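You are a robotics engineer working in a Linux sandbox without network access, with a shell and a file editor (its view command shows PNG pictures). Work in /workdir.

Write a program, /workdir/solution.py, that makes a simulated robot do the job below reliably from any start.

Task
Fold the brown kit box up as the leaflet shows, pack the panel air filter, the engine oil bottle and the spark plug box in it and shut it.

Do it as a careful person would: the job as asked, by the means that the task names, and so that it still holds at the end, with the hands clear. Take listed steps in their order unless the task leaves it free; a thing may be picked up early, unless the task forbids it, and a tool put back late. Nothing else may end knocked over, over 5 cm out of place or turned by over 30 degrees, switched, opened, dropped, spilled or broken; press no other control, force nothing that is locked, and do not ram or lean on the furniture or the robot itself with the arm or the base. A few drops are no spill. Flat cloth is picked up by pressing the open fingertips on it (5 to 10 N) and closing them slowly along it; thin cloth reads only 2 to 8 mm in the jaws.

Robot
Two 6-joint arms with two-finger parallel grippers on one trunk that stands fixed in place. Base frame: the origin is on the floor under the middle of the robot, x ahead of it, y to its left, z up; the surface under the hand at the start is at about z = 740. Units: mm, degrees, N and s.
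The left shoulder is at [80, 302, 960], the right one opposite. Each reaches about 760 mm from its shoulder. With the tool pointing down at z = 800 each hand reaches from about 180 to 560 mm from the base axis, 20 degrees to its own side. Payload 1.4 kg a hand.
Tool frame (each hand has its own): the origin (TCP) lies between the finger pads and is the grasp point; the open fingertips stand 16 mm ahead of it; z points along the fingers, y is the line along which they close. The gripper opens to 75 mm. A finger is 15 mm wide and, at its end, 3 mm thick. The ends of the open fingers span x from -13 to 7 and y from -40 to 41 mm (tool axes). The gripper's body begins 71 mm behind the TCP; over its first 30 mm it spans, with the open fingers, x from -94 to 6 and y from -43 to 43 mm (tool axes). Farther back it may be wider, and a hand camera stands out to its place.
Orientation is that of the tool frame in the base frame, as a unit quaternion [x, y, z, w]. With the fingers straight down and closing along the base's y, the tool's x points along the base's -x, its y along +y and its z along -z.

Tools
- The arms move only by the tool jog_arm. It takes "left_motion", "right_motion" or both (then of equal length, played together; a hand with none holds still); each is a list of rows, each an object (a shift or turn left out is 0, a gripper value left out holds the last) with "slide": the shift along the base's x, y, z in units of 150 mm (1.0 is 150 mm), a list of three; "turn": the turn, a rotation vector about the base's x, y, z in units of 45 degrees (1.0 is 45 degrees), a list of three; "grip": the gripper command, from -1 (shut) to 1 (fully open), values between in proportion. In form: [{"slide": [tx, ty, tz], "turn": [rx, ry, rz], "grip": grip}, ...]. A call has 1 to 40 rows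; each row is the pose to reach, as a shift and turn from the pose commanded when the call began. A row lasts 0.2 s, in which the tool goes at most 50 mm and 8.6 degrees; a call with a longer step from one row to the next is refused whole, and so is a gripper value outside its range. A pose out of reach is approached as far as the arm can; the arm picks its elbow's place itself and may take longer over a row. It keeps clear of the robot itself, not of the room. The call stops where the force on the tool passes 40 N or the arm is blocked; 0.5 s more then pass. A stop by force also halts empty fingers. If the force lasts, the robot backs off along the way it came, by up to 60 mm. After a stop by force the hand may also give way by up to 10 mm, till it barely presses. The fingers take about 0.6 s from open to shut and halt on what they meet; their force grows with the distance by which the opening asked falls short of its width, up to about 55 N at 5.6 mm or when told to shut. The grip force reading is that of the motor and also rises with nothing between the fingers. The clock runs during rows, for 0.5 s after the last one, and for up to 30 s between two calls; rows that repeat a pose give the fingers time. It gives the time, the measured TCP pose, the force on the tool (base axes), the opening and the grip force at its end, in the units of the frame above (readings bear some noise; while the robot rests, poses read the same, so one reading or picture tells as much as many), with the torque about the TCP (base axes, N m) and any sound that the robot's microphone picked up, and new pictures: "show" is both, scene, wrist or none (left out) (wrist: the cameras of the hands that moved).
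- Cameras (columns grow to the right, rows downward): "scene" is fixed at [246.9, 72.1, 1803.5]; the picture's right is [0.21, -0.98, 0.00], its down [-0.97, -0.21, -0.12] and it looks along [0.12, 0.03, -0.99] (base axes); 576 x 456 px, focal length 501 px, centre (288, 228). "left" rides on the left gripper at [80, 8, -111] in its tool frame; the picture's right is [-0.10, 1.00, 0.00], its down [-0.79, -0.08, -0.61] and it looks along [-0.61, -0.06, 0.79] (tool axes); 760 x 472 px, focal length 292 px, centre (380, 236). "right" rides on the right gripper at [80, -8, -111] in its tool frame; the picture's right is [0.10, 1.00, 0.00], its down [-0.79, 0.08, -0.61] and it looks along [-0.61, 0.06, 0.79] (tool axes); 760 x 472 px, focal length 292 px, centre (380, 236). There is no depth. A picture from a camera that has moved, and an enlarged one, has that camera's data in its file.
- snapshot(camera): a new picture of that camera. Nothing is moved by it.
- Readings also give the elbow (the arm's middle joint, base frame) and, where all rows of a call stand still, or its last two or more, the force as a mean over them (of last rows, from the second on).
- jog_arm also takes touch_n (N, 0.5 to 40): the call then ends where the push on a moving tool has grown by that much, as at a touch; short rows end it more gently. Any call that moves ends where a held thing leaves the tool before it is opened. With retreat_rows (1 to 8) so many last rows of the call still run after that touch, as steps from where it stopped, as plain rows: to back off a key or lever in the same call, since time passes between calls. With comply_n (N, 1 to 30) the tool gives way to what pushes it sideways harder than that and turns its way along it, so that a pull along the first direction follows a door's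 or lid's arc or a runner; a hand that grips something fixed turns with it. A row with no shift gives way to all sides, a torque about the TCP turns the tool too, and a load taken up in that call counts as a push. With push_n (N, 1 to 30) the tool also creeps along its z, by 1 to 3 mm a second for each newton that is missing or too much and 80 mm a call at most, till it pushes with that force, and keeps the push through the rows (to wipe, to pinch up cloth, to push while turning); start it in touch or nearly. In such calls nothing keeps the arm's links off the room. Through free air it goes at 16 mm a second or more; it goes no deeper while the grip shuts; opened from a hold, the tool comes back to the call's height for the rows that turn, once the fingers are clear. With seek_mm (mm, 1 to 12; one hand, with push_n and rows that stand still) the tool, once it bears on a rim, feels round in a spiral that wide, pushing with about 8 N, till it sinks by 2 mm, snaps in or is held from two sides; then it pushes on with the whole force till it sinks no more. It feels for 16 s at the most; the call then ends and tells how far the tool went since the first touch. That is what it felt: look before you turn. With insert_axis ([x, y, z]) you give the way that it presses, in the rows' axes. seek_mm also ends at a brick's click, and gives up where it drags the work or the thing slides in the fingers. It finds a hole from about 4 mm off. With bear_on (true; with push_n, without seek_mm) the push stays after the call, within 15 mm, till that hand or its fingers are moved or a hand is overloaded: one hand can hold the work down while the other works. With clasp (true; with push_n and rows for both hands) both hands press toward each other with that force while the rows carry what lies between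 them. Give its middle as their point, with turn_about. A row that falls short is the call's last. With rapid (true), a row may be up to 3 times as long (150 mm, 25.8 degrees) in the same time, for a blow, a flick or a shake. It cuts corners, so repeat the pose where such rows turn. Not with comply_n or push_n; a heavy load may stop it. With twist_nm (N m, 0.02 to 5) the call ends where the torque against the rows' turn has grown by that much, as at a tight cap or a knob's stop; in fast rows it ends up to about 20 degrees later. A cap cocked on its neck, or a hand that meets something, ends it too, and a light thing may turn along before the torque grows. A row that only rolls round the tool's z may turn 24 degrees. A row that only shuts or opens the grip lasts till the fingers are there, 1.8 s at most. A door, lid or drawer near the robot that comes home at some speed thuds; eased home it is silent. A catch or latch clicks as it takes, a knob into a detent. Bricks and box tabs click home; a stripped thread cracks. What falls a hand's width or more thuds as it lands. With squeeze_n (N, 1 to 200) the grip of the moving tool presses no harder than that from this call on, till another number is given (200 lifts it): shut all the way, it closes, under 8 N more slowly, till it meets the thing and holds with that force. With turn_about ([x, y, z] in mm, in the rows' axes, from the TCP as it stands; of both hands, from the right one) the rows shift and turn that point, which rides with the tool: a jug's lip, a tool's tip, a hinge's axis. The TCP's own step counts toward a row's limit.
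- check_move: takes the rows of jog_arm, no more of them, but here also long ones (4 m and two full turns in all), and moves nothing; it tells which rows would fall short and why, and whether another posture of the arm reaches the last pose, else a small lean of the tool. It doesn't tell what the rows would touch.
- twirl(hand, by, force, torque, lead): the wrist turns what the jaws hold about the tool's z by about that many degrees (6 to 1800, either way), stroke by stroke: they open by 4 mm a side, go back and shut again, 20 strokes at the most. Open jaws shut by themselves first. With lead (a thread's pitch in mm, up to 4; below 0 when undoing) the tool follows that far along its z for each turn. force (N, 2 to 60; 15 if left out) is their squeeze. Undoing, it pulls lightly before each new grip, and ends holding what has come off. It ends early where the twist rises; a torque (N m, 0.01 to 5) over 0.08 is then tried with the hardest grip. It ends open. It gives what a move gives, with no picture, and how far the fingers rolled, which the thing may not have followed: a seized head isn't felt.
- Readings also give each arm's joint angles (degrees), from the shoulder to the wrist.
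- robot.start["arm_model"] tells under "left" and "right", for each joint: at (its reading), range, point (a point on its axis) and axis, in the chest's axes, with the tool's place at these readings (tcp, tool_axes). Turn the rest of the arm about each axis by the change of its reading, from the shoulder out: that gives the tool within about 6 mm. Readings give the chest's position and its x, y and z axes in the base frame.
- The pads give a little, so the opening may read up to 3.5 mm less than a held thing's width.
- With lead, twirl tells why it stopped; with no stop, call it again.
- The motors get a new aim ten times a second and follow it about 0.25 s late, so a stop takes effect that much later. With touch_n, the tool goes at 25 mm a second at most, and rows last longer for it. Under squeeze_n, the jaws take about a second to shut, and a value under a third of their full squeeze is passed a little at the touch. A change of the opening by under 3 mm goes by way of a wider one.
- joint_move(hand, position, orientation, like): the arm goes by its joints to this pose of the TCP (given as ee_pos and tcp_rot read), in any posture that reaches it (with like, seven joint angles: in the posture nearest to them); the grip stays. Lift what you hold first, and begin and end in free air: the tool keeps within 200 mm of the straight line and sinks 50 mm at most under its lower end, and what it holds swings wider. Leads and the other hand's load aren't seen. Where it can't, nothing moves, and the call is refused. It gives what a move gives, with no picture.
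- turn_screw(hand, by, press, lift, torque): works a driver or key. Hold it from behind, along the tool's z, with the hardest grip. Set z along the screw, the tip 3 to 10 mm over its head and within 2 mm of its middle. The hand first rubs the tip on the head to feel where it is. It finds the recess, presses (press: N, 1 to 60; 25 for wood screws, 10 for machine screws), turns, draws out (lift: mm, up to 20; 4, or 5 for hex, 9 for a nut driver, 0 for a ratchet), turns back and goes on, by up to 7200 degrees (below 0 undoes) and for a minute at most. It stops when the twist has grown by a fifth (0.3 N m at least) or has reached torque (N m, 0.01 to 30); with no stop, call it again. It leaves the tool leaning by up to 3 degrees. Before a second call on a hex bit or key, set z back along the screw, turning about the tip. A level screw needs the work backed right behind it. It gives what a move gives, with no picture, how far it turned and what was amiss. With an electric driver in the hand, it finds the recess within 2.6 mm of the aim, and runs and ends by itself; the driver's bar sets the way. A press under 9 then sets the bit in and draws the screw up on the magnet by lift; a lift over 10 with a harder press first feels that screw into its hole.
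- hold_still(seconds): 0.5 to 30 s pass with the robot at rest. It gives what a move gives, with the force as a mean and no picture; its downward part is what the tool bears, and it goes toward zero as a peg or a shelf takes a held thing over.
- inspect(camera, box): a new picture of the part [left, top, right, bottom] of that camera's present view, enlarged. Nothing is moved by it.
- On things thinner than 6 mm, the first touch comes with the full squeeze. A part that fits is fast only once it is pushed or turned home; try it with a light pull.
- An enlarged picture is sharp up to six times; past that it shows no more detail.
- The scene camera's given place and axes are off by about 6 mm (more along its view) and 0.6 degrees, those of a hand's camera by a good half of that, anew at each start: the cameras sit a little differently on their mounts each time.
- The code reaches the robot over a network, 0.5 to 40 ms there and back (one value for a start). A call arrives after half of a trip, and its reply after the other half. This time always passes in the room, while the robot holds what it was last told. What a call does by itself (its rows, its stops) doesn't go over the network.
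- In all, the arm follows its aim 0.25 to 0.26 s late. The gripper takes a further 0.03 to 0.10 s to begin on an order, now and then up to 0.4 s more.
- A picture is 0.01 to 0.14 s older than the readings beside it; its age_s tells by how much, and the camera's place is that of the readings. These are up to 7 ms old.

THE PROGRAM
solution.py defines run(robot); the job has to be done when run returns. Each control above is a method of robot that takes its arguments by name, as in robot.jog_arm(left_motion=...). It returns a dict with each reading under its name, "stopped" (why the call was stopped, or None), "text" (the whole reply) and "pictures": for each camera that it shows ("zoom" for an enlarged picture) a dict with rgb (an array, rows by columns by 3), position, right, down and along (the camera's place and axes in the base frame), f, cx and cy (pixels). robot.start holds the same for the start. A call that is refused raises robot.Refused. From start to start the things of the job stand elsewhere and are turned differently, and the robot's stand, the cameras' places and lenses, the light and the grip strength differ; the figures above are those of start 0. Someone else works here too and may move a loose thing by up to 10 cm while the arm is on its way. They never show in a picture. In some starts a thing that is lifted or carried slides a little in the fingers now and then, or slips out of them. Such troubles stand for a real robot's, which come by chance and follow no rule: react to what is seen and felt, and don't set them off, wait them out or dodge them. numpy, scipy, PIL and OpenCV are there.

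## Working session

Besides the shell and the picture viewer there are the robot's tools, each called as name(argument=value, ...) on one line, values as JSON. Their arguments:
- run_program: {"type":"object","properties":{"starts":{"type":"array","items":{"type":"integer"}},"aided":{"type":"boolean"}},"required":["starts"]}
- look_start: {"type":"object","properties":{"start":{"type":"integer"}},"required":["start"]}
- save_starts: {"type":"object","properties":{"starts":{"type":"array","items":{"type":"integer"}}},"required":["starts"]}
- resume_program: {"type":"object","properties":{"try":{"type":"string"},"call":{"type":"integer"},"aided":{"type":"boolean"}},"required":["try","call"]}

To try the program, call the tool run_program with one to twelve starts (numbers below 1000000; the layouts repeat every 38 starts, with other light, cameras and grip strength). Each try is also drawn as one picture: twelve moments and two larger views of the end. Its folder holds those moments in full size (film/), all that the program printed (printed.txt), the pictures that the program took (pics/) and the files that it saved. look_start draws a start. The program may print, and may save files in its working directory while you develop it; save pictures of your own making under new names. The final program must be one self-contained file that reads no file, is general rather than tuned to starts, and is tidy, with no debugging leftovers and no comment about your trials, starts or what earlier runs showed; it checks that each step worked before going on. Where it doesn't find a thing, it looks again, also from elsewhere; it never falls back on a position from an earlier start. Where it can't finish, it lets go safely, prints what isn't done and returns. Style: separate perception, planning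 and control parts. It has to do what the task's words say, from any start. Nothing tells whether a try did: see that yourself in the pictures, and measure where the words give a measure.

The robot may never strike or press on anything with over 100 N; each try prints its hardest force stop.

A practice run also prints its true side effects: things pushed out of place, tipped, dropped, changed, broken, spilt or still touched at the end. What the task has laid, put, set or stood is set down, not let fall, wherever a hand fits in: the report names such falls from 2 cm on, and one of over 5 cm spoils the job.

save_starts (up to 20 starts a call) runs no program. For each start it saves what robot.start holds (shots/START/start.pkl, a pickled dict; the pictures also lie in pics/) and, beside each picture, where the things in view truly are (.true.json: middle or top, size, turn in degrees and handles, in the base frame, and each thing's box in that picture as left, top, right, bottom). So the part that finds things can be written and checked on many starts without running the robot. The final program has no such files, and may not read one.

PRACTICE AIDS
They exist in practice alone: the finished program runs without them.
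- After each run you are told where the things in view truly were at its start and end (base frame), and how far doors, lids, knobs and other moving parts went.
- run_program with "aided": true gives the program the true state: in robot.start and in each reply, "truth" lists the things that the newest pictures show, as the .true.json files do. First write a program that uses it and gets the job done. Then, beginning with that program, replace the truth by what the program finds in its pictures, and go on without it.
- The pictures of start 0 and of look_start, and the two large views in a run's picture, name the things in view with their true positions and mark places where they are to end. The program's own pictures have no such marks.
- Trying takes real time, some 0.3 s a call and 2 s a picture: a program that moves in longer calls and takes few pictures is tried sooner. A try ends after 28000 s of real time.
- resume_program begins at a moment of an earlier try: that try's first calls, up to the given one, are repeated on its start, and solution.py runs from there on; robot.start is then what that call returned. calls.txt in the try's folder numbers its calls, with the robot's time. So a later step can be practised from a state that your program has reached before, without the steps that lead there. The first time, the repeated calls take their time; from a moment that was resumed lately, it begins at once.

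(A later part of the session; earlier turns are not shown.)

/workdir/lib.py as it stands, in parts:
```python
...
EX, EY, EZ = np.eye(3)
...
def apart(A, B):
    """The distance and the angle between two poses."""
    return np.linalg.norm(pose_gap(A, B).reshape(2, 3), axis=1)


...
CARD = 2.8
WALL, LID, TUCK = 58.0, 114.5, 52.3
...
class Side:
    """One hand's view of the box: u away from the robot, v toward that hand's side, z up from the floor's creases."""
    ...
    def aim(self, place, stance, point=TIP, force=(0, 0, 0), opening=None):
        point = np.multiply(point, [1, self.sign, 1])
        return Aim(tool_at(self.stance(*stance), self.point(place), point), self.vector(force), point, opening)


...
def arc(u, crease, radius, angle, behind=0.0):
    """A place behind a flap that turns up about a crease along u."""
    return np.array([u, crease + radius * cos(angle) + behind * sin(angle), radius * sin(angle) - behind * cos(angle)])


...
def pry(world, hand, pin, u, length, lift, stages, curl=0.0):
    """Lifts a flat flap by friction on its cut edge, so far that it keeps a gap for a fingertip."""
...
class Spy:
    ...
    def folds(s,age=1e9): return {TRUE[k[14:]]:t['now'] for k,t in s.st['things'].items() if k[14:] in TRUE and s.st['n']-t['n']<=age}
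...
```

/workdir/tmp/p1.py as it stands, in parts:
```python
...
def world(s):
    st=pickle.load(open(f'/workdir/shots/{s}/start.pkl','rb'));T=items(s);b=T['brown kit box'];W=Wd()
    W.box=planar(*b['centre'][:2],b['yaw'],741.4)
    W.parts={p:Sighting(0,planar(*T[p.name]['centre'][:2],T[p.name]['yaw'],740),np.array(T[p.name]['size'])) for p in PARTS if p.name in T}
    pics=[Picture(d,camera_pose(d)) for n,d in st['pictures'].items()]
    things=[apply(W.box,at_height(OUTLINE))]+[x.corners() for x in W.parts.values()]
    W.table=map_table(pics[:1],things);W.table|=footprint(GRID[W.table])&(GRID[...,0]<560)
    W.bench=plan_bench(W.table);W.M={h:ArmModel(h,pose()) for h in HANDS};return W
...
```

```bash
cd /workdir; cat runs/109_start3888/detail.txt | cut -c1-140
```

```text
# true (387.8,1.4,-179.9) | err (0.3,-0.0,-0.1) q0.92
206 main SW r[-19 21 93]F[1 -1 -1]o0.0 x=383 yaw=180 oil[562 -373 752]175t0 plug[571 262 752]-1t0
207 take r[-21 21 15]F[0 0 -1]o0.0 
208 take r[-23 25 -1]F[3 -3 -26]o0.0 
209 trial SW l[-23 87 72]F[2 0 0]o0.0 r[-23 26 -1]F[2 -2 -24]o0.0 
210 trial l[-25 88 11]F[0 1 -2]o69.8 r[-23 25 -1]F[3 -2 -25]o0.0 
211 feel_table l[-25 88 5]F[-1 -1 -2]o69.8 r[-23 25 -1]F[3 -2 -25]o0.0 
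212 feel_table l[-25 88 0]F[0 1 -4]o69.8 r[-23 25 -1]F[2 -3 -24]o0.0 
213 feel_table l[-25 88 -1]F[0 -1 -7]o69.8 r[-23 25 -1]F[2 -2 -24]o0.0 
214 trial l[-27 82 -1]F[3 -4 -4]o70.2 r[-23 25 -1]F[2 -3 -26]o0.0 
215 trial l[-27 74 16]F[1 -14 3]o70.9 r[-24 22 1]F[1 -11 -21]o0.0 F=14
216 trial l[-26 74 16]F[0 -12 3]o70.9 r[-24 22 1]F[2 -11 -21]o0.0 
217 trial l[-26 91 6]F[2 -1 2]o69.8 r[-23 26 -1]F[0 -2 -22]o0.0 F=0
218 trial l[-25 91 23]F[-1 1 2]o69.8 r[-23 26 -1]F[2 -2 -22]o0.0 
# lean 5.5 top 14 level -2.1 F 0.0 0.0 13.5 13.8 set 0.2 edge above tip 1.1 1.2 [0.3 -12.4 3.1]
219 trial l[-25 88 12]F[2 0 -1]o69.8 r[-23 26 -1]F[1 -1 -22]o0.0 
220 feel_table l[-26 89 4]F[2 -2 -2]o69.8 r[-23 26 -1]F[1 -2 -21]o0.0 
221 feel_table l[-26 89 0]F[1 -2 -4]o69.8 r[-23 26 -1]F[2 0 -22]o0.0 
222 feel_table l[-27 88 -1]F[1 -2 -9]o69.8 r[-23 26 -1]F[2 -1 -21]o0.0 
223 trial l[-27 80 0]F[1 -2 0]o69.8 r[-23 26 -1]F[2 -1 -23]o0.0 
224 trial l[-26 72 23]F[-4 -12 2]o70.9 r[-24 21 1]F[1 -11 -22]o0.0 F=22
225 trial l[-27 72 23]F[-3 -13 1]o71.3 r[-24 21 1]F[1 -12 -22]o0.0 
226 trial l[-27 93 8]F[-2 1 1]o69.8 r[-23 26 -1]F[3 -3 -25]o0.0 F=8
227 trial l[-24 93 22]F[1 0 2]o69.8 r[-23 26 -1]F[1 -2 -25]o0.0 
# lean 5.5 top 22 level -2.0 F 0.2 0.1 21.5 21.8 set 8.5 edge above tip 1.5 1.7 [-3.2 -12.5 1.1]
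228 trial l[-24 88 12]F[2 0 -1]o69.8 r[-23 26 -1]F[2 -2 -24]o0.0 
229 feel_table l[-26 89 5]F[-1 0 -1]o69.8 r[-23 26 -1]F[1 -1 -24]o0.0 
230 feel_table l[-26 89 0]F[2 -2 -6]o69.8 r[-23 26 -1]F[2 -3 -24]o0.0 
231 trial l[-26 79 0]F[3 -3 -2]o69.8 r[-23 26 -1]F[2 -2 -24]o0.0 
232 trial l[-26 59 37]F[0 -9 -1]o70.6 r[-24 22 0]F[0 -9 -22]o0.0 F=47
233 trial l[-26 57 38]F[0 -8 -1]o70.6 r[-24 22 0]F[0 -9 -22]o0.0 F=51
234 trial l[-25 89 12]F[-2 1 1]o69.8 r[-22 27 -2]F[3 -3 -25]o0.0 F=25
235 trial l[-24 91 22]F[1 -1 2]o69.8 r[-22 27 -2]F[3 -2 -25]o0.0 
# lean 5.5 top 36 level -1.7 F 8.5 8.4 47.3 51.0 set 24.9 edge above tip 10.3 12.6 [-0. -8.4 -1.4]
# end call 235 clock 219 real 53
```

```bash
cd /workdir; ./ed <<'E'
sub('''def pry(world, hand, pin, u, length, lift, stages, curl=0.0):
    """Lifts a flat flap by friction on its cut edge, so far that it keeps a gap for a fingertip."""
    arms, side = world.arms, Side(world.box, hand)
''','''def pry(world, hand, pin, length, stages, lift, opening, curl=0.0):
    """Lifts a flat flap by friction on its cut edge, so far that it keeps a gap for a fingertip.

    The outer finger does that, across from the pin. Each stage is an angle to reach and a thrust on the edge.
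    """
    arms, side = world.arms, Side(world.box, hand)
''')
sub('''        return side.aim(arc(u, 59, radius, angle, CARD / 2) + height * EZ, (0, 5.5), (0, 20, 16), force, 40)
''','''        place = arc(pin.place[0], 59, radius, angle, CARD / 2) + height * EZ
        return side.aim(place, (0, 5.5), (0, opening / 2, 16), force, opening)
''')
sub('''pry(world, "left", pin, -25, 58.4, 4.7, ((19, 14), (32, 12)))''','''pry(world, "left", pin, 58.4, ((22, 14), (26, 12)), lift=4.7, opening=70)''')
sub('''pry(world, "right", pin, -20, WALL + LID + TUCK, 1.3, ((26, 7.5), (42, 7)), 0.08)''','''pry(world, "right", pin, WALL + LID + TUCK, ((26, 7.5), (42, 7)), lift=1.3, opening=40, curl=0.08)''')
sub('''    if folds["back"] < 25 and (apart(world.box, world.bench.crosswise) > leeway).any():''','''    lid_is_low = folds["back"] < 25
    if lid_is_low and (apart(world.box, world.bench.crosswise) > leeway).any():''')
sub('''    if folds["front"] < 7:''','''    if lid_is_low and folds["front"] < 9:''')
E
./mk 'USE_TRUTH=False;STOP_AT="turn the box"'; grep -n "WALL_UP\|WALL_LEANING" src/*.py | head -3
```

```text
src/c_box.py:9:WALL_UP, EAR_IN = 62, 80  # the least angles of a wall that is up and of an ear that is in
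src/c_box.py:10:WALL_LEANING = 30  # the least angle from which a wall that was up can be drawn upright
src/i_job.py:29:    if folds["back"] < WALL_UP:
```

run_program(starts=[3888,79,108,84], aided=true)

```text
start 3888: the program ran to its end; ended at 331 s after 278 calls; force stops 0; side effects: none; picture: runs/110_start3888/film.png
truly, at the start (base frame, mm): brown kit box middle [327.0, -94.0, 741.0], turned -92.0 degrees; panel air filter middle [264.0, 256.0, 750.0], turned 151.0 degrees; brown kit box inside top [331.0, -94.0, 743.0], turned -92.0 degrees; engine oil bottle middle [401.0, -337.0, 752.0], turned -144.0 degrees; spark plug box middle [424.0, 191.0, 752.0], turned -59.0 degrees; brown kit box left inner wall middle [333.0, 93.0, 741.0], turned to 0.0 degrees (shut 90.0, open 0.0); brown kit box left wall top middle [332.0, 61.0, 741.0], turned to 0.0 degrees (shut 90.0, open 0.0); brown kit box left outer wall middle [331.0, 28.0, 741.0], turned to -0.0 degrees (shut 90.0, open 0.0); brown kit box left front ear middle [244.0, 25.0, 741.0], turned to -0.0 degrees (shut 90.0, open 0.0); brown kit box left back ear middle [417.0, 19.0, 741.0], turned to 0.0 degrees (shut 90.0, open 0.0); brown kit box right outer wall middle [323.0, -216.0, 741.0], turned to -0.0 degrees (shut 90.0, open 0.0); brown kit box front wall middle [239.0, -91.0, 741.0], turned to 0.0 degrees (shut 90.0, open 0.0); brown kit box right front ear middle [236.0, -207.0, 741.0], turned to -0.0 degrees (shut 90.0, open 0.0); brown kit box right wall top middle [322.0, -249.0, 741.0], turned to 0.0 degrees (shut 90.0, open 0.0); brown kit box back wall middle [415.0, -97.0, 741.0], turned to -0.0 degrees (shut 90.0, open 0.0); brown kit box right back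 ear middle [410.0, -213.0, 741.0], turned to 0.0 degrees (shut 90.0, open 0.0)
truly, at the end (base frame, mm): brown kit box middle [379.0, 8.0, 741.0], turned 179.0 degrees; panel air filter middle [403.0, 452.0, 750.0], turned -168.0 degrees; brown kit box inside top [379.0, 4.0, 743.0], turned 179.0 degrees; engine oil bottle middle [383.0, -542.0, 752.0], turned 161.0 degrees; spark plug box middle [571.0, 261.0, 752.0], turned -2.0 degrees; brown kit box tuck flap middle [378.0, -102.0, 933.0], turned to -1.1 degrees (shut 90.0, open 0.0); brown kit box right lid wing middle [275.0, -79.0, 854.0], turned to 0.0 degrees (shut 90.0, open 0.0); brown kit box lid middle [379.0, -80.0, 853.0], turned to -1.6 degrees (shut 90.0, open 0.0); brown kit box right front ear middle [264.0, 72.0, 769.0], turned to -0.7 degrees (shut 90.0, open 0.0); brown kit box right back ear middle [263.0, -57.0, 768.0], turned to -1.0 degrees (shut 90.0, open 0.0); brown kit box front wall middle [380.0, 70.0, 770.0], turned to 83.4 degrees (shut 90.0, open 0.0); brown kit box left lid wing middle [482.0, -81.0, 854.0], turned to 0.0 degrees (shut 90.0, open 0.0); brown kit box back wall middle [379.0, -58.0, 770.0], turned to 76.3 degrees (shut 90.0, open 0.0); brown kit box right wall top middle [225.0, 10.0, 742.0], turned to -0.0 degrees (shut 90.0, open 0.0); brown kit box right inner wall middle [193.0, 10.0, 742.0], turned to -0.0 degrees (shut 90.0, open 0.0); brown kit box right outer wall middle [257.0, 9.0, 742.0], turned to 0.0 degrees (shut 90.0, open 0.0)
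truly, parts that move: brown kit box left inner wall turns from 90 (shut) to 0 (open) degrees: 0 at the start, 0 to 0 on the way, 0 at the end; brown kit box left wall top turns from 90 (shut) to 0 (open) degrees: 0 at the start, 0 to 0.1 on the way, 0.1 at the end; brown kit box left outer wall turns from 90 (shut) to 0 (open) degrees: -0 at the start, -0 to 0.1 on the way, 0 at the end; brown kit box left front ear turns from 90 (shut) to 0 (open) degrees: -0 at the start, -14 to -0 on the way, -0.7 at the end; brown kit box left back ear turns from 90 (shut) to 0 (open) degrees: 0 at the start, -4.1 to 0.1 on the way, -1 at the end; brown kit box right outer wall turns from 90 (shut) to 0 (open) degrees: -0 at the start, -0 to 0.1 on the way, 0 at the end; brown kit box front wall turns from 90 (shut) to 0 (open) degrees: 0 at the start, 0 to 141.5 on the way, 83.4 at the end; brown kit box right front ear turns from 90 (shut) to 0 (open) degrees: -0 at the start, -14 to 0.4 on the way, -0.7 at the end

start 79: the program ran to its end; ended at 326 s after 274 calls; force stops 0; side effects: none; picture: runs/110_start79/film.png
truly, at the start (base frame, mm): brown kit box middle [272.0, 66.0, 741.0], turned -81.0 degrees; panel air filter middle [427.0, 298.0, 750.0], turned -12.0 degrees; brown kit box inside top [276.0, 66.0, 743.0], turned -81.0 degrees; engine oil bottle middle [490.0, -231.0, 752.0], turned 171.0 degrees; spark plug box middle [324.0, 475.0, 752.0], turned 63.0 degrees; brown kit box right outer wall middle [292.0, -55.0, 741.0], turned to -0.0 degrees (shut 90.0, open 0.0); brown kit box right wall top middle [297.0, -87.0, 741.0], turned to 0.0 degrees (shut 90.0, open 0.0); brown kit box right front ear middle [206.0, -63.0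, 741.0], turned to -0.0 degrees (shut 90.0, open 0.0); brown kit box front wall middle [186.0, 51.0, 741.0], turned to 0.0 degrees (shut 90.0, open 0.0); brown kit box right back ear middle [377.0, -35.0, 741.0], turned to 0.0 degrees (shut 90.0, open 0.0); brown kit box left inner wall middle [242.0, 250.0, 741.0], turned to 0.0 degrees (shut 90.0, open 0.0); brown kit box back wall middle [359.0, 80.0, 741.0], turned to -0.0 degrees (shut 90.0, open 0.0); brown kit box right inner wall middle [303.0, -119.0, 741.0], turned to 0.0 degrees (shut 90.0, open 0.0); brown kit box left wall top middle [247.0, 218.0, 741.0], turned to 0.0 degrees (shut 90.0, open 0.0); brown kit box left back ear middle [339.0, 194.0, 741.0], turned to 0.0 degrees (shut 90.0, open 0.0); brown kit box left outer wall middle [252.0, 186.0, 741.0], turned to -0.0 degrees (shut 90.0, open 0.0)
truly, at the end (base frame, mm): brown kit box middle [388.0, 14.0, 741.0], turned -179.0 degrees; panel air filter middle [433.0, 462.0, 750.0], turned 12.0 degrees; brown kit box inside top [388.0, 10.0, 743.0], turned -179.0 degrees; engine oil bottle middle [586.0, -299.0, 752.0], turned -179.0 degrees; spark plug box middle [324.0, 475.0, 752.0], turned 63.0 degrees; brown kit box tuck flap middle [390.0, -90.0, 934.0], turned to -1.2 degrees (shut 90.0, open 0.0); brown kit box right lid wing middle [287.0, -73.0, 855.0], turned to 0.0 degrees (shut 90.0, open 0.0); brown kit box lid middle [390.0, -71.0, 854.0], turned to -1.0 degrees (shut 90.0, open 0.0); brown kit box right front ear middle [271.0, 74.0, 769.0], turned to -0.7 degrees (shut 90.0, open 0.0); brown kit box right back ear middle [274.0, -54.0, 768.0], turned to -0.9 degrees (shut 90.0, open 0.0); brown kit box front wall middle [387.0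, 76.0, 770.0], turned to 83.7 degrees (shut 90.0, open 0.0); brown kit box left lid wing middle [493.0, -69.0, 855.0], turned to 0.0 degrees (shut 90.0, open 0.0); brown kit box back wall middle [390.0, -51.0, 770.0], turned to 77.7 degrees (shut 90.0, open 0.0); brown kit box right wall top middle [233.0, 11.0, 742.0], turned to 0.0 degrees (shut 90.0, open 0.0); brown kit box right outer wall middle [266.0, 11.0, 742.0], turned to 0.0 degrees (shut 90.0, open 0.0); brown kit box right inner wall middle [202.0, 10.0, 742.0], turned to 0.0 degrees (shut 90.0, open 0.0)
truly, parts that move: brown kit box right outer wall turns from 90 (shut) to 0 (open) degrees: -0 at the start, -0 to 0.7 on the way, 0 at the end; brown kit box right wall top turns from 90 (shut) to 0 (open) degrees: 0 at the start, 0 to 0 on the way, 0 at the end; brown kit box right front ear turns from 90 (shut) to 0 (open) degrees: -0 at the start, -14.8 to 0.3 on the way, -0.7 at the end; brown kit box front wall turns from 90 (shut) to 0 (open) degrees: 0 at the start, 0 to 141.9 on the way, 83.7 at the end; brown kit box right back ear turns from 90 (shut) to 0 (open) degrees: 0 at the start, -7.6 to 0.4 on the way, -0.9 at the end; brown kit box left inner wall turns from 90 (shut) to 0 (open) degrees: 0 at the start, 0 to 0 on the way, -0 at the end; brown kit box back wall turns from 90 (shut) to 0 (open) degrees: -0 at the start, -0 to 139.4 on the way, 77.7 at the end; brown kit box right inner wall turns from 90 (shut) to 0 (open) degrees: 0 at the start, 0 to 0 on the way, 0 at the end

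start 108: the program ran to its end; ended at 329 s after 284 calls; force stops 0; side effects: none; picture: runs/110_start108/film.png
truly, at the start (base frame, mm): brown kit box middle [388.0, -102.0, 741.0], turned 112.0 degrees; panel air filter middle [473.0, 212.0, 750.0], turned -146.0 degrees; brown kit box inside top [384.0, -104.0, 743.0], turned 112.0 degrees; engine oil bottle middle [374.0, -400.0, 752.0], turned -132.0 degrees; spark plug box middle [316.0, 186.0, 752.0], turned 89.0 degrees; brown kit box right inner wall middle [318.0, 71.0, 741.0], turned to 0.0 degrees (shut 90.0, open 0.0); brown kit box right wall top middle [330.0, 42.0, 741.0], turned to 0.0 degrees (shut 90.0, open 0.0); brown kit box right outer wall middle [342.0, 12.0, 741.0], turned to -0.0 degrees (shut 90.0, open 0.0); brown kit box right back ear middle [264.0, -27.0, 741.0], turned to 0.0 degrees (shut 90.0, open 0.0); brown kit box left back ear middle [351.0, -242.0, 741.0], turned to 0.0 degrees (shut 90.0, open 0.0); brown kit box back wall middle [306.0, -135.0, 741.0], turned to -0.0 degrees (shut 90.0, open 0.0); brown kit box left lid wing middle [263.0, -264.0, 741.0], turned to 0.0 degrees (shut 90.0, open 0.0); brown kit box right front ear middle [424.0, 38.0, 741.0], turned to -0.0 degrees (shut 90.0, open 0.0); brown kit box right lid wing middle [186.0, -72.0, 741.0], turned to 0.0 degrees (shut 90.0, open 0.0); brown kit box left outer wall middle [433.0, -216.0, 741.0], turned to -0.0 degrees (shut 90.0, open 0.0); brown kit box lid middle [226.0, -167.0, 741.0], turned to -0.0 degrees (shut 90.0, open 0.0)
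truly, at the end (base frame, mm): brown kit box middle [375.0, 8.0, 741.0], turned 177.0 degrees; panel air filter middle [564.0, 435.0, 750.0], turned -172.0 degrees; brown kit box inside top [374.0, 4.0, 743.0], turned 177.0 degrees; engine oil bottle middle [373.0, -534.0, 752.0], turned 161.0 degrees; spark plug box middle [579.0, 293.0, 752.0], turned 180.0 degrees; brown kit box tuck flap middle [368.0, -114.0, 929.0], turned to -1.1 degrees (shut 90.0, open 0.0); brown kit box right lid wing middle [266.0, -82.0, 852.0], turned to 0.0 degrees (shut 90.0, open 0.0); brown kit box lid middle [369.0, -87.0, 851.0], turned to -1.4 degrees (shut 90.0, open 0.0); brown kit box right front ear middle [262.0, 79.0, 769.0], turned to -5.1 degrees (shut 90.0, open 0.0); brown kit box left lid wing middle [473.0, -93.0, 852.0], turned to 1.0 degrees (shut 90.0, open 0.0); brown kit box right back ear middle [255.0, -53.0, 768.0], turned to -1.7 degrees (shut 90.0, open 0.0); brown kit box front wall middle [378.0, 70.0, 770.0], turned to 84.0 degrees (shut 90.0, open 0.0); brown kit box back wall middle [371.0, -59.0, 769.0], turned to 72.3 degrees (shut 90.0, open 0.0); brown kit box right wall top middle [220.0, 17.0, 742.0], turned to 0.1 degrees (shut 90.0, open 0.0); brown kit box right inner wall middle [188.0, 18.0, 742.0], turned to -0.0 degrees (shut 90.0, open 0.0); brown kit box right outer wall middle [252.0, 15.0, 742.0], turned to 0.0 degrees (shut 90.0, open 0.0)
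truly, parts that move: brown kit box right inner wall turns from 90 (shut) to 0 (open) degrees: 0 at the start, 0 to 0 on the way, -0 at the end; brown kit box right wall top turns from 90 (shut) to 0 (open) degrees: 0 at the start, 0 to 0.1 on the way, 0.1 at the end; brown kit box right outer wall turns from 90 (shut) to 0 (open) degrees: -0 at the start, -0 to 0.2 on the way, 0 at the end; brown kit box right back ear turns from 90 (shut) to 0 (open) degrees: 0 at the start, -10.2 to 0.1 on the way, -1.7 at the end; brown kit box left back ear turns from 90 (shut) to 0 (open) degrees: 0 at the start, -1.7 to 1 on the way, -1.7 at the end; brown kit box back wall turns from 90 (shut) to 0 (open) degrees: -0 at the start, -0 to 140.7 on the way, 72.3 at the end; brown kit box left lid wing turns from 90 (shut) to 0 (open) degrees: 0 at the start, 0 to 1.4 on the way, 1 at the end; brown kit box right front ear turns from 90 (shut) to 0 (open) degrees: -0 at the start, -17 to 0.2 on the way, -5.1 at the end

start 84: the program ran to its end; ended at 327 s after 265 calls; force stops 0; side effects: none; picture: runs/110_start84/film.png
truly, at the start (base frame, mm): brown kit box middle [441.0, -35.0, 741.0], turned -117.0 degrees; panel air filter middle [589.0, 245.0, 750.0], turned 175.0 degrees; brown kit box inside top [445.0, -37.0, 743.0], turned -117.0 degrees; engine oil bottle middle [386.0, -354.0, 752.0], turned 75.0 degrees; spark plug box middle [448.0, 241.0, 752.0], turned -133.0 degrees; brown kit box right front ear middle [312.0, -100.0, 741.0], turned to -0.0 degrees (shut 90.0, open 0.0); brown kit box right outer wall middle [386.0, -145.0, 741.0], turned to -0.0 degrees (shut 90.0, open 0.0); brown kit box right wall top middle [371.0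, -173.0, 741.0], turned to 0.0 degrees (shut 90.0, open 0.0); brown kit box right inner wall middle [357.0, -202.0, 741.0], turned to 0.0 degrees (shut 90.0, open 0.0); brown kit box front wall middle [363.0, 4.0, 741.0], turned to 0.0 degrees (shut 90.0, open 0.0); brown kit box right back ear middle [466.0, -178.0, 741.0], turned to 0.0 degrees (shut 90.0, open 0.0); brown kit box back wall middle [520.0, -75.0, 741.0], turned to -0.0 degrees (shut 90.0, open 0.0); brown kit box left front ear middle [417.0, 107.0, 741.0], turned to -0.0 degrees (shut 90.0, open 0.0); brown kit box right lid wing middle [551.0, -207.0, 741.0], turned to 0.0 degrees (shut 90.0, open 0.0); brown kit box left outer wall middle [497.0, 74.0, 741.0], turned to -0.0 degrees (shut 90.0, open 0.0); brown kit box lid middle [597.0, -114.0, 741.0], turned to -0.0 degrees (shut 90.0, open 0.0)
truly, at the end (base frame, mm): brown kit box middle [426.0, 13.0, 741.0], turned -180.0 degrees; panel air filter middle [589.0, 245.0, 750.0], turned 175.0 degrees; brown kit box inside top [426.0, 9.0, 743.0], turned -180.0 degrees; engine oil bottle middle [583.0, -372.0, 752.0], turned -4.0 degrees; spark plug box middle [423.0, 455.0, 752.0], turned -168.0 degrees; brown kit box tuck flap middle [426.0, -93.0, 934.0], turned to -1.2 degrees (shut 90.0, open 0.0); brown kit box right lid wing middle [323.0, -74.0, 855.0], turned to 0.0 degrees (shut 90.0, open 0.0); brown kit box lid middle [426.0, -72.0, 854.0], turned to -1.2 degrees (shut 90.0, open 0.0); brown kit box right front ear middle [309.0, 76.0, 769.0], turned to -0.7 degrees (shut 90.0, open 0.0); brown kit box right back ear middle [310.0, -53.0, 768.0], turned to -1.0 degrees (shut 90.0, open 0.0); brown kit box front wall middle [425.0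, 76.0, 770.0], turned to 82.0 degrees (shut 90.0, open 0.0); brown kit box back wall middle [426.0, -52.0, 770.0], turned to 77.1 degrees (shut 90.0, open 0.0); brown kit box left lid wing middle [530.0, -72.0, 855.0], turned to 0.0 degrees (shut 90.0, open 0.0); brown kit box right inner wall middle [239.0, 12.0, 742.0], turned to -0.0 degrees (shut 90.0, open 0.0); brown kit box right wall top middle [271.0, 12.0, 742.0], turned to -0.0 degrees (shut 90.0, open 0.0); brown kit box right outer wall middle [303.0, 12.0, 742.0], turned to 0.0 degrees (shut 90.0, open 0.0)
truly, parts that move: brown kit box right front ear turns from 90 (shut) to 0 (open) degrees: -0 at the start, -9.2 to -0 on the way, -0.7 at the end; brown kit box right outer wall turns from 90 (shut) to 0 (open) degrees: -0 at the start, -0 to 0.5 on the way, 0 at the end; brown kit box right wall top turns from 90 (shut) to 0 (open) degrees: 0 at the start, 0 to 0 on the way, -0 at the end; brown kit box right inner wall turns from 90 (shut) to 0 (open) degrees: 0 at the start, 0 to 0 on the way, -0 at the end; brown kit box front wall turns from 90 (shut) to 0 (open) degrees: 0 at the start, 0 to 139.2 on the way, 82 at the end; brown kit box right back ear turns from 90 (shut) to 0 (open) degrees: 0 at the start, -6.5 to 0.1 on the way, -1 at the end; brown kit box back wall turns from 90 (shut) to 0 (open) degrees: -0 at the start, -0 to 138.6 on the way, 77.1 at the end; brown kit box left front ear turns from 90 (shut) to 0 (open) degrees: -0 at the start, -9.2 to 0.8 on the way, -0.7 at the end
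```

```bash
cd /workdir; for d in runs/110_*; do echo $d; grep -A30 -m1 "s pry the front" $d/log.txt | cut -c1-120; grep -A14 "s pry the front" $d/detail.txt | tail -6 | cut -c1-100; done
```

```text
runs/110_start108
195 183s pry the front wall off the table
 true (369.0,-0.1,178.2) F=12 | err (1.1,-0.5,0.1) q0.89
216 210s pry the lid off the table
 true (369.1,0.6,178.2) F=12 lid=17 | err (0.9,-0.3,0.0) q0.86
237 243s fold the back wall up
 true (373.1,13.0,177.4) F=12 B=72 LBe=-2 RBe=-2 | err (0.7,-0.5,0.1) q0.92
265 288s fold the front wall up
 true (373.1,12.8,177.3) F=84 B=72 LFe=-5 LBe=-2 RFe=-5 RBe=-2 | err (1.4,-0.9,0.2) q0.92
283 326s turn the box to face the robot
The box is folded, packed and shut.
end call 283 clock 326 real 488
204 pry l[-26 72 23]F[1 -13 2]o70.9 r[-26 22 1]F[0 -14 -30]o0.0 F=21
205 pry l[-25 91 9]F[2 -1 0]o69.8 r[-27 28 -2]F[2 -2 -25]o0.0 F=6
206 pry l[-26 79 0]F[2 -3 -1]o69.8 r[-27 28 -2]F[1 -3 -26]o0.0 
207 pry l[-25 68 28]F[-2 -9 1]o70.9 r[-25 23 1]F[2 -14 -26]o0.0 F=32
208 pry l[-24 91 9]F[-2 1 1]o69.8 r[-27 28 -3]F[3 -3 -26]o0.0 F=12
209 pry l[-25 104 132]F[1 0 2]o69.8 r[-27 28 -3]F[2 -3 -27]o0.0 
runs/110_start3888
188 182s pry the front wall off the table
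 true (382.2,2.1,-179.2) F=13 | err (0.2,0.2,0.1) q0.93
210 210s pry the lid off the table
 true (382.2,2.2,-179.2) F=13 lid=18 | err (0.3,-0.2,-0.1) q0.92
231 243s fold the back wall up
 true (384.4,10.3,179.6) F=13 B=76 | err (-0.1,-0.2,-0.1) q0.93
259 290s fold the front wall up
 true (384.4,10.2,179.6) F=83 B=76 | err (0.2,-0.3,0.0) q0.94
277 328s turn the box to face the robot
The box is folded, packed and shut.
end call 277 clock 328 real 493
197 pry l[-26 80 -1]F[3 -3 -3]o70.2 r[-23 27 -2]F[2 -2 -27]o0.0 
198 pry l[-26 72 23]F[-1 -14 2]o71.3 r[-24 21 1]F[2 -12 -24]o0.0 F=22
199 pry l[-24 91 9]F[-3 1 2]o69.8 r[-23 25 -1]F[2 -4 -25]o0.0 F=7
200 pry l[-27 81 -1]F[3 -3 -1]o69.8 r[-23 25 -1]F[3 -1 -25]o0.0 
201 pry l[-26 67 27]F[1 -9 0]o70.6 r[-24 21 1]F[2 -11 -24]o0.0 F=34
202 pry l[-24 91 9]F[-2 1 1]o69.8 r[-22 26 -1]F[3 -2 -25]o0.0 F=13
runs/110_start79
184 176s pry the front wall off the table
 true (378.2,2.8,-179.1) F=12 | err (0.7,-0.0,0.1) q0.94
206 204s pry the lid off the table
 true (377.5,4.7,-179.0) F=12 lid=18 | err (0.2,0.2,-0.1) q0.92
227 238s fold the back wall up
 true (379.6,12.8,-178.8) F=12 B=78 | err (0.4,0.0,-0.1) q0.91
255 285s fold the front wall up
 true (379.6,12.7,-178.8) F=84 B=78 | err (0.8,0.4,-0.1) q0.93
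273 323s turn the box to face the robot
The box is folded, packed and shut.
end call 273 clock 323 real 483
193 pry l[-28 83 0]F[2 -4 -3]o70.2 r[-26 25 -2]F[1 -1 -24]o0.0 
194 pry l[-27 72 24]F[0 -13 2]o71.2 r[-24 20 2]F[-1 -8 -20]o0.0 F=21
195 pry l[-25 91 9]F[-4 2 2]o70.0 r[-24 27 -1]F[2 0 -20]o0.0 F=4 y=4
196 pry l[-26 85 0]F[3 -5 -3]o70.2 r[-24 27 -1]F[1 0 -20]o0.0 
197 pry l[-26 68 30]F[0 -9 2]o70.8 r[-24 21 1]F[-1 -8 -22]o0.0 F=32
198 pry l[-26 92 9]F[-2 2 1]o70.0 r[-26 27 -2]F[1 -3 -25]o0.0 F=12
runs/110_start84
153 144s pry the front wall off the table
 true (411.1,3.5,-179.5) F=11 | err (1.5,-0.4,0.0) q0.98
175 171s pry the lid off the table
 true (410.4,6.3,-179.5) F=11 | err (0.8,0.1,-0.1) q1.00
197 205s pry the lid off the table
 true (410.3,6.6,-179.5) F=11 lid=18 | err (0.9,-0.5,-0.1) q0.99
218 238s fold the back wall up
 true (411.2,14.3,-179.3) F=11 B=77 | err (1.0,-0.1,-0.2) q0.98
246 285s fold the front wall up
 true (411.3,13.9,-179.5) F=82 B=77 | err (1.2,-0.5,0.0) q0.98
264 324s turn the box to face the robot
The box is folded, packed and shut.
end call 264 clock 324 real 493
162 pry l[-26 80 -1]F[2 -3 -2]o69.9 r[-26 27 -4]F[2 0 -23]o0.0 
163 pry l[-25 72 22]F[-1 -12 3]o70.9 r[-25 21 -1]F[-2 -10 -21]o0.0 F=20
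164 pry l[-25 91 9]F[-3 1 1]o69.9 r[-25 28 -4]F[0 0 -22]o0.0 F=5
165 pry l[-27 80 0]F[3 -2 -3]o69.9 r[-25 28 -4]F[1 1 -21]o0.0 
166 pry l[-26 68 26]F[0 -11 1]o70.7 r[-25 21 -1]F[1 -9 -24]o0.0 F=30
167 pry l[-24 91 11]F[1 0 2]o69.9 r[-27 27 -4]F[0 -1 -22]o0.0 F=11
```

```bash
cd /workdir; grep -A15 "s pry the lid" runs/110_start84/detail.txt | grep -v "take\|SW" | cut -c1-110; echo; for n in 90 91 92 93 94 95 96 97 98 99 100; do for d in runs/0${n}_* runs/${n}_*; do [ -f $d/log.txt ] && echo -n "$(grep -c 's pry the lid' $d/log.txt)/$(grep -c 's pry the front' $d/log.txt) "; done; done
```

```text
# 175 171s pry the lid off the table
180 pry l[-18 17 -4]F[-1 0 -17]o0.0 r[-22 269 10]F[-1 0 -1]o40.1 
181 feel_table l[-18 17 -4]F[0 0 -17]o0.0 r[-22 270 3]F[4 1 -1]o40.1 
182 feel_table l[-18 18 -4]F[0 1 -16]o0.0 r[-21 270 -1]F[3 -1 -4]o40.1 
183 feel_table l[-18 18 -4]F[0 1 -16]o0.0 r[-22 270 -2]F[2 -1 -8]o40.1 
184 pry l[-18 18 -4]F[1 0 -17]o0.0 r[-22 262 -1]F[-2 -2 1]o40.5 
185 pry l[-19 16 -3]F[-2 1 -13]o0.0 r[-20 213 95]F[0 -1 1]o40.1 
186 pry l[-19 20 -4]F[-1 3 -15]o0.0 r[-20 270 26]F[0 0 -2]o40.1 
187 pry l[-19 20 -4]F[0 5 -15]o0.0 r[-20 261 -1]F[3 -2 -2]o40.5 
188 pry l[-19 18 -3]F[-1 0 -16]o0.0 r[-18 173 137]F[-1 0 1]o40.1 y=6
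189 pry l[-19 20 -4]F[0 0 -17]o0.0 r[-20 266 40]F[0 0 -2]o40.1 
190 pry l[-19 20 -4]F[1 -1 -17]o0.0 r[-21 285 130]F[0 0 2]o40.1 
--
# 197 205s pry the lid off the table
202 pry l[-20 20 -4]F[-2 2 -16]o0.0 r[-21 270 10]F[0 -1 0]o40.0 
203 feel_table l[-20 20 -4]F[0 2 -15]o0.0 r[-21 270 3]F[0 -1 -2]o40.0 
204 feel_table l[-20 20 -4]F[-1 3 -13]o0.0 r[-21 270 -1]F[-2 0 -7]o40.0 
205 pry l[-20 20 -4]F[-1 1 -16]o0.0 r[-21 262 -1]F[3 -2 -3]o40.1 
206 pry l[-20 17 -3]F[-2 -2 -13]o0.0 r[-21 234 96]F[1 -8 -2]o40.6 B=9 lid=21 tuck=6
207 pry l[-19 20 -3]F[-1 0 -15]o0.0 r[-21 271 26]F[2 0 -1]o40.0 B=0 lid=3 tuck=0
208 pry l[-19 20 -4]F[0 1 -15]o0.0 r[-21 262 -1]F[2 -1 -2]o40.1 lid=0
209 pry l[-21 18 -3]F[-2 0 -14]o0.0 r[-21 187 139]F[4 -5 -3]o40.3 lid=54 tuck=6
210 pry l[-19 20 -4]F[-2 0 -14]o0.0 r[-21 267 41]F[1 0 -1]o40.0 lid=18 tuck=1
211 pry l[-19 20 -4]F[0 0 -14]o0.0 r[-19 285 130]F[-1 0 2]o40.0 
212 leave l[-14 17 86]F[-2 1 2]o0.0 r[-19 285 130]F[-1 0 1]o40.0 

1/2 1/1 1/1 1/1 1/1 1/1 1/1 1/1 1/1 1/1 0/0 0/0 0/0 0/0 0/0 0/0 0/0 1/1 1/1 1/1 1/1 1/1 1/1 0/0 1/1 1/1 0/0 1/1 0/0 1/1 1/1 1/1 1/1 1/1 1/1 1/1 1/1 1/1 1/1 1/1 1/1 1/1 1/1 1/1 1/1 1/1 1/1 1/1 1/1 1/1 1/1 1/1 1/1 
```

```bash
cd /workdir; ./ed <<'E'
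sub('((22, 14), (26, 12))','((22, 14), (29, 12))')
sub('pry_front_wall, folds={"front": 13})','pry_front_wall, folds={"front": 13}, tries=6)')
sub('pry_lid, folds={"lid": 18, "back": 2})','pry_lid, folds={"lid": 18, "back": 2}, tries=6)')
E
./mk final; awk 'length>120' solution.py; rm -rf src_111; cp -r src src_111
```

```text
(no output)
```

run_program(starts=[4941,4986,5026,5065,5106,5146,5185,5225,5264,5303,5345,5390])

```text
start 4941: the program ran to its end; ended at 654 s after 490 calls; force stops 2, the hardest at 45 N; side effects: none; picture: runs/111_start4941/film.png
truly, at the start (base frame, mm): brown kit box middle [417.0, -51.0, 741.0], turned 91.0 degrees; panel air filter middle [596.0, 143.0, 750.0], turned -24.0 degrees; brown kit box inside top [413.0, -51.0, 743.0], turned 91.0 degrees; engine oil bottle middle [429.0, -459.0, 752.0], turned -24.0 degrees; spark plug box middle [413.0, 407.0, 752.0], turned -27.0 degrees; brown kit box left back ear middle [331.0, -168.0, 741.0], turned to 0.0 degrees (shut 90.0, open 0.0); brown kit box left outer wall middle [418.0, -173.0, 741.0], turned to -0.0 degrees (shut 90.0, open 0.0); brown kit box left wall top middle [418.0, -206.0, 741.0], turned to 0.0 degrees (shut 90.0, open 0.0); brown kit box left inner wall middle [419.0, -238.0, 741.0], turned to 0.0 degrees (shut 90.0, open 0.0); brown kit box back wall middle [328.0, -52.0, 741.0], turned to -0.0 degrees (shut 90.0, open 0.0); brown kit box left lid wing middle [242.0, -156.0, 741.0], turned to 0.0 degrees (shut 90.0, open 0.0); brown kit box left front ear middle [505.0, -166.0, 741.0], turned to -0.0 degrees (shut 90.0, open 0.0); brown kit box lid middle [242.0, -53.0, 741.0], turned to -0.0 degrees (shut 90.0, open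 0.0); brown kit box front wall middle [504.0, -50.0, 741.0], turned to 0.0 degrees (shut 90.0, open 0.0); brown kit box tuck flap middle [159.0, -54.0, 741.0], turned to -0.0 degrees (shut 90.0, open 0.0); brown kit box right back ear middle [329.0, 64.0, 741.0], turned to 0.0 degrees (shut 90.0, open 0.0)
truly, at the end (base frame, mm): brown kit box middle [427.0, -1.0, 741.0], turned -88.0 degrees; panel air filter middle [429.0, 43.0, 753.0], turned 1.0 degrees; brown kit box inside top [431.0, -1.0, 743.0], turned -88.0 degrees; engine oil bottle middle [432.0, -44.0, 755.0], turned 3.0 degrees; spark plug box middle [378.0, 470.0, 752.0], turned -23.0 degrees; brown kit box left lid wing middle [490.0, 105.0, 858.0], turned to 0.0 degrees (shut 90.0, open 0.0); brown kit box left wall top middle [424.0, 90.0, 800.0], turned to 89.7 degrees (shut 90.0, open 0.0); brown kit box left front ear middle [389.0, 88.0, 771.0], turned to 89.5 degrees (shut 90.0, open 0.0); brown kit box right wall top middle [429.0, -91.0, 799.0], turned to 93.2 degrees (shut 90.0, open 0.0); brown kit box right front ear middle [394.0, -92.0, 771.0], turned to 89.6 degrees (shut 90.0, open 0.0); brown kit box right lid wing middle [497.0, -102.0, 858.0], turned to 0.0 degrees (shut 90.0, open 0.0); brown kit box left outer wall middle [424.0, 93.0, 771.0], turned to 89.5 degrees (shut 90.0, open 0.0); brown kit box right outer wall middle [430.0, -94.0, 771.0], turned to 89.5 degrees (shut 90.0, open 0.0); brown kit box left inner wall middle [424.0, 86.0, 771.0], turned to 89.6 degrees (shut 90.0, open 0.0); brown kit box right inner wall middle [429.0, -87.0, 771.0], turned to 86.1 degrees (shut 90.0, open 0.0); brown kit box right back ear middle [463.0, -90.0, 770.0], turned to 89.5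 degrees (shut 90.0, open 0.0)
truly, parts that move: brown kit box left back ear turns from 90 (shut) to 0 (open) degrees: 0 at the start, -2.4 to 170.4 on the way, 89.5 at the end; brown kit box left outer wall turns from 90 (shut) to 0 (open) degrees: -0 at the start, -0 to 90.8 on the way, 89.5 at the end; brown kit box left wall top turns from 90 (shut) to 0 (open) degrees: 0 at the start, 0 to 98 on the way, 89.7 at the end; brown kit box left inner wall turns from 90 (shut) to 0 (open) degrees: 0 at the start, 0 to 110.8 on the way, 89.6 at the end; brown kit box back wall turns from 90 (shut) to 0 (open) degrees: -0 at the start, -0 to 139.6 on the way, 87.9 at the end; brown kit box left lid wing turns from 90 (shut) to 0 (open) degrees: 0 at the start, 0 to 0.1 on the way, 0 at the end; brown kit box left front ear turns from 90 (shut) to 0 (open) degrees: -0 at the start, -18.3 to 172 on the way, 89.5 at the end; brown kit box lid turns from 90 (shut) to 0 (open) degrees: -0 at the start, -25.8 to 53.1 on the way, -3.6 at the end
Trying to move the spark plug box aside: the spark plug box has moved
Trying to look at the work: the engine oil bottle isn't seen
Trying to look at the work: the engine oil bottle isn't seen
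Stopped: lost sight of the work after trying to pack the engine oil bottle. Not done: packing the engine oil bottle, packing the spark plug box, shutting the lid.

start 4986: the program ran to its end; ended at 757 s after 557 calls; force stops 0; side effects: none; picture: runs/111_start4986/film.png
truly, at the start (base frame, mm): brown kit box middle [441.0, -35.0, 741.0], turned -117.0 degrees; panel air filter middle [589.0, 245.0, 750.0], turned 175.0 degrees; brown kit box inside top [445.0, -37.0, 743.0], turned -117.0 degrees; engine oil bottle middle [386.0, -354.0, 752.0], turned 75.0 degrees; spark plug box middle [448.0, 241.0, 752.0], turned -133.0 degrees; brown kit box right front ear middle [312.0, -100.0, 741.0], turned to -0.0 degrees (shut 90.0, open 0.0); brown kit box right wall top middle [371.0, -173.0, 741.0], turned to 0.0 degrees (shut 90.0, open 0.0); brown kit box right inner wall middle [357.0, -202.0, 741.0], turned to 0.0 degrees (shut 90.0, open 0.0); brown kit box right outer wall middle [386.0, -145.0, 741.0], turned to -0.0 degrees (shut 90.0, open 0.0); brown kit box front wall middle [363.0, 4.0, 741.0], turned to 0.0 degrees (shut 90.0, open 0.0); brown kit box right back ear middle [466.0, -178.0, 741.0], turned to 0.0 degrees (shut 90.0, open 0.0); brown kit box left front ear middle [417.0, 107.0, 741.0], turned to -0.0 degrees (shut 90.0, open 0.0); brown kit box back wall middle [520.0, -75.0, 741.0], turned to -0.0 degrees (shut 90.0, open 0.0); brown kit box left outer wall middle [497.0, 74.0, 741.0], turned to -0.0 degrees (shut 90.0, open 0.0); brown kit box right lid wing middle [551.0, -207.0, 741.0], turned to 0.0 degrees (shut 90.0, open 0.0); brown kit box left wall top middle [512.0, 103.0, 741.0], turned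 to 0.0 degrees (shut 90.0, open 0.0)
truly, at the end (base frame, mm): brown kit box middle [438.0, -1.0, 741.0], turned -88.0 degrees; engine oil bottle middle [442.0, -50.0, 755.0], turned 3.0 degrees; spark plug box middle [438.0, -1.0, 755.0], turned -178.0 degrees; brown kit box left wall top middle [435.0, 89.0, 799.0], turned to 91.0 degrees (shut 90.0, open 0.0); brown kit box left front ear middle [399.0, 88.0, 772.0], turned to 89.5 degrees (shut 90.0, open 0.0); brown kit box right front ear middle [405.0, -92.0, 772.0], turned to 89.5 degrees (shut 90.0, open 0.0); brown kit box right wall top middle [441.0, -91.0, 799.0], turned to 92.6 degrees (shut 90.0, open 0.0); brown kit box left outer wall middle [434.0, 93.0, 771.0], turned to 89.5 degrees (shut 90.0, open 0.0); brown kit box right outer wall middle [441.0, -94.0, 771.0], turned to 89.5 degrees (shut 90.0, open 0.0); brown kit box left inner wall middle [435.0, 86.0, 771.0], turned to 88.5 degrees (shut 90.0, open 0.0); brown kit box left lid wing middle [438.0, 82.0, 776.0], turned to 88.7 degrees (shut 90.0, open 0.0); brown kit box right inner wall middle [440.0, -87.0, 771.0], turned to 86.7 degrees (shut 90.0, open 0.0); brown kit box right lid wing middle [443.0, -83.0, 776.0], turned to 88.9 degrees (shut 90.0, open 0.0)
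truly, parts that move: brown kit box right front ear turns from 90 (shut) to 0 (open) degrees: -0 at the start, -13.2 to 172 on the way, 89.5 at the end; brown kit box right wall top turns from 90 (shut) to 0 (open) degrees: 0 at the start, 0 to 94.5 on the way, 92.6 at the end; brown kit box right inner wall turns from 90 (shut) to 0 (open) degrees: 0 at the start, 0 to 111.6 on the way, 86.7 at the end; brown kit box right outer wall turns from 90 (shut) to 0 (open) degrees: -0 at the start, -0 to 90.7 on the way, 89.5 at the end; brown kit box front wall turns from 90 (shut) to 0 (open) degrees: 0 at the start, 0 to 141.1 on the way, 84.6 at the end; brown kit box right back ear turns from 90 (shut) to 0 (open) degrees: 0 at the start, -6.6 to 170.7 on the way, 89.5 at the end; brown kit box left front ear turns from 90 (shut) to 0 (open) degrees: -0 at the start, -13.2 to 172 on the way, 89.5 at the end; brown kit box back wall turns from 90 (shut) to 0 (open) degrees: -0 at the start, -0 to 138.8 on the way, 88.3 at the end
Trying to move the engine oil bottle aside: the engine oil bottle isn't under the hand
Trying to move the spark plug box aside: something lies under the spark plug box
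The box is folded, packed and shut.

start 5026: the program ran to its end; ended at 707 s after 513 calls; force stops 2, the hardest at 43 N; side effects: none; picture: runs/111_start5026/film.png
truly, at the start (base frame, mm): brown kit box middle [417.0, 90.0, 741.0], turned -85.0 degrees; panel air filter middle [695.0, 277.0, 750.0], turned -67.0 degrees; brown kit box inside top [421.0, 91.0, 743.0], turned -85.0 degrees; engine oil bottle middle [597.0, -287.0, 752.0], turned -4.0 degrees; spark plug box middle [433.0, 381.0, 752.0], turned 5.0 degrees; brown kit box left front ear middle [320.0, 198.0, 741.0], turned to -0.0 degrees (shut 90.0, open 0.0); brown kit box left outer wall middle [406.0, 212.0, 741.0], turned to -0.0 degrees (shut 90.0, open 0.0); brown kit box left wall top middle [403.0, 245.0, 741.0], turned to 0.0 degrees (shut 90.0, open 0.0); brown kit box left inner wall middle [400.0, 276.0, 741.0], turned to 0.0 degrees (shut 90.0, open 0.0); brown kit box front wall middle [330.0, 82.0, 741.0], turned to 0.0 degrees (shut 90.0, open 0.0); brown kit box left back ear middle [493.0, 214.0, 741.0], turned to 0.0 degrees (shut 90.0, open 0.0); brown kit box right front ear middle [342.0, -33.0, 741.0], turned to -0.0 degrees (shut 90.0, open 0.0); brown kit box back wall middle [505.0, 99.0, 741.0], turned to -0.0 degrees (shut 90.0, open 0.0); brown kit box right outer wall middle [429.0, -31.0, 741.0], turned to -0.0 degrees (shut 90.0, open 0.0); brown kit box right wall top middle [432.0, -64.0, 741.0], turned to 0.0 degrees (shut 90.0, open 0.0); brown kit box right inner wall middle [435.0, -95.0, 741.0], turned to 0.0 degrees (shut 90.0, open 0.0)
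truly, at the end (base frame, mm): brown kit box middle [431.0, 1.0, 741.0], turned -86.0 degrees; engine oil bottle middle [438.0, -49.0, 755.0], turned 7.0 degrees; spark plug box middle [433.0, -1.0, 755.0], turned 4.0 degrees; brown kit box left wall top middle [425.0, 91.0, 799.0], turned to 93.7 degrees (shut 90.0, open 0.0); brown kit box right front ear middle [402.0, -91.0, 771.0], turned to 89.5 degrees (shut 90.0, open 0.0); brown kit box left front ear middle [390.0, 89.0, 771.0], turned to 89.5 degrees (shut 90.0, open 0.0); brown kit box right wall top middle [437.0, -89.0, 799.0], turned to 92.8 degrees (shut 90.0, open 0.0); brown kit box left outer wall middle [425.0, 95.0, 771.0], turned to 89.5 degrees (shut 90.0, open 0.0); brown kit box right outer wall middle [438.0, -92.0, 771.0], turned to 89.5 degrees (shut 90.0, open 0.0); brown kit box left inner wall middle [425.0, 88.0, 771.0], turned to 85.6 degrees (shut 90.0, open 0.0); brown kit box left lid wing middle [428.0, 84.0, 776.0], turned to 88.9 degrees (shut 90.0, open 0.0); brown kit box right inner wall middle [437.0, -85.0, 771.0], turned to 86.5 degrees (shut 90.0, open 0.0); brown kit box right lid wing middle [440.0, -81.0, 776.0], turned to 88.9 degrees (shut 90.0, open 0.0)
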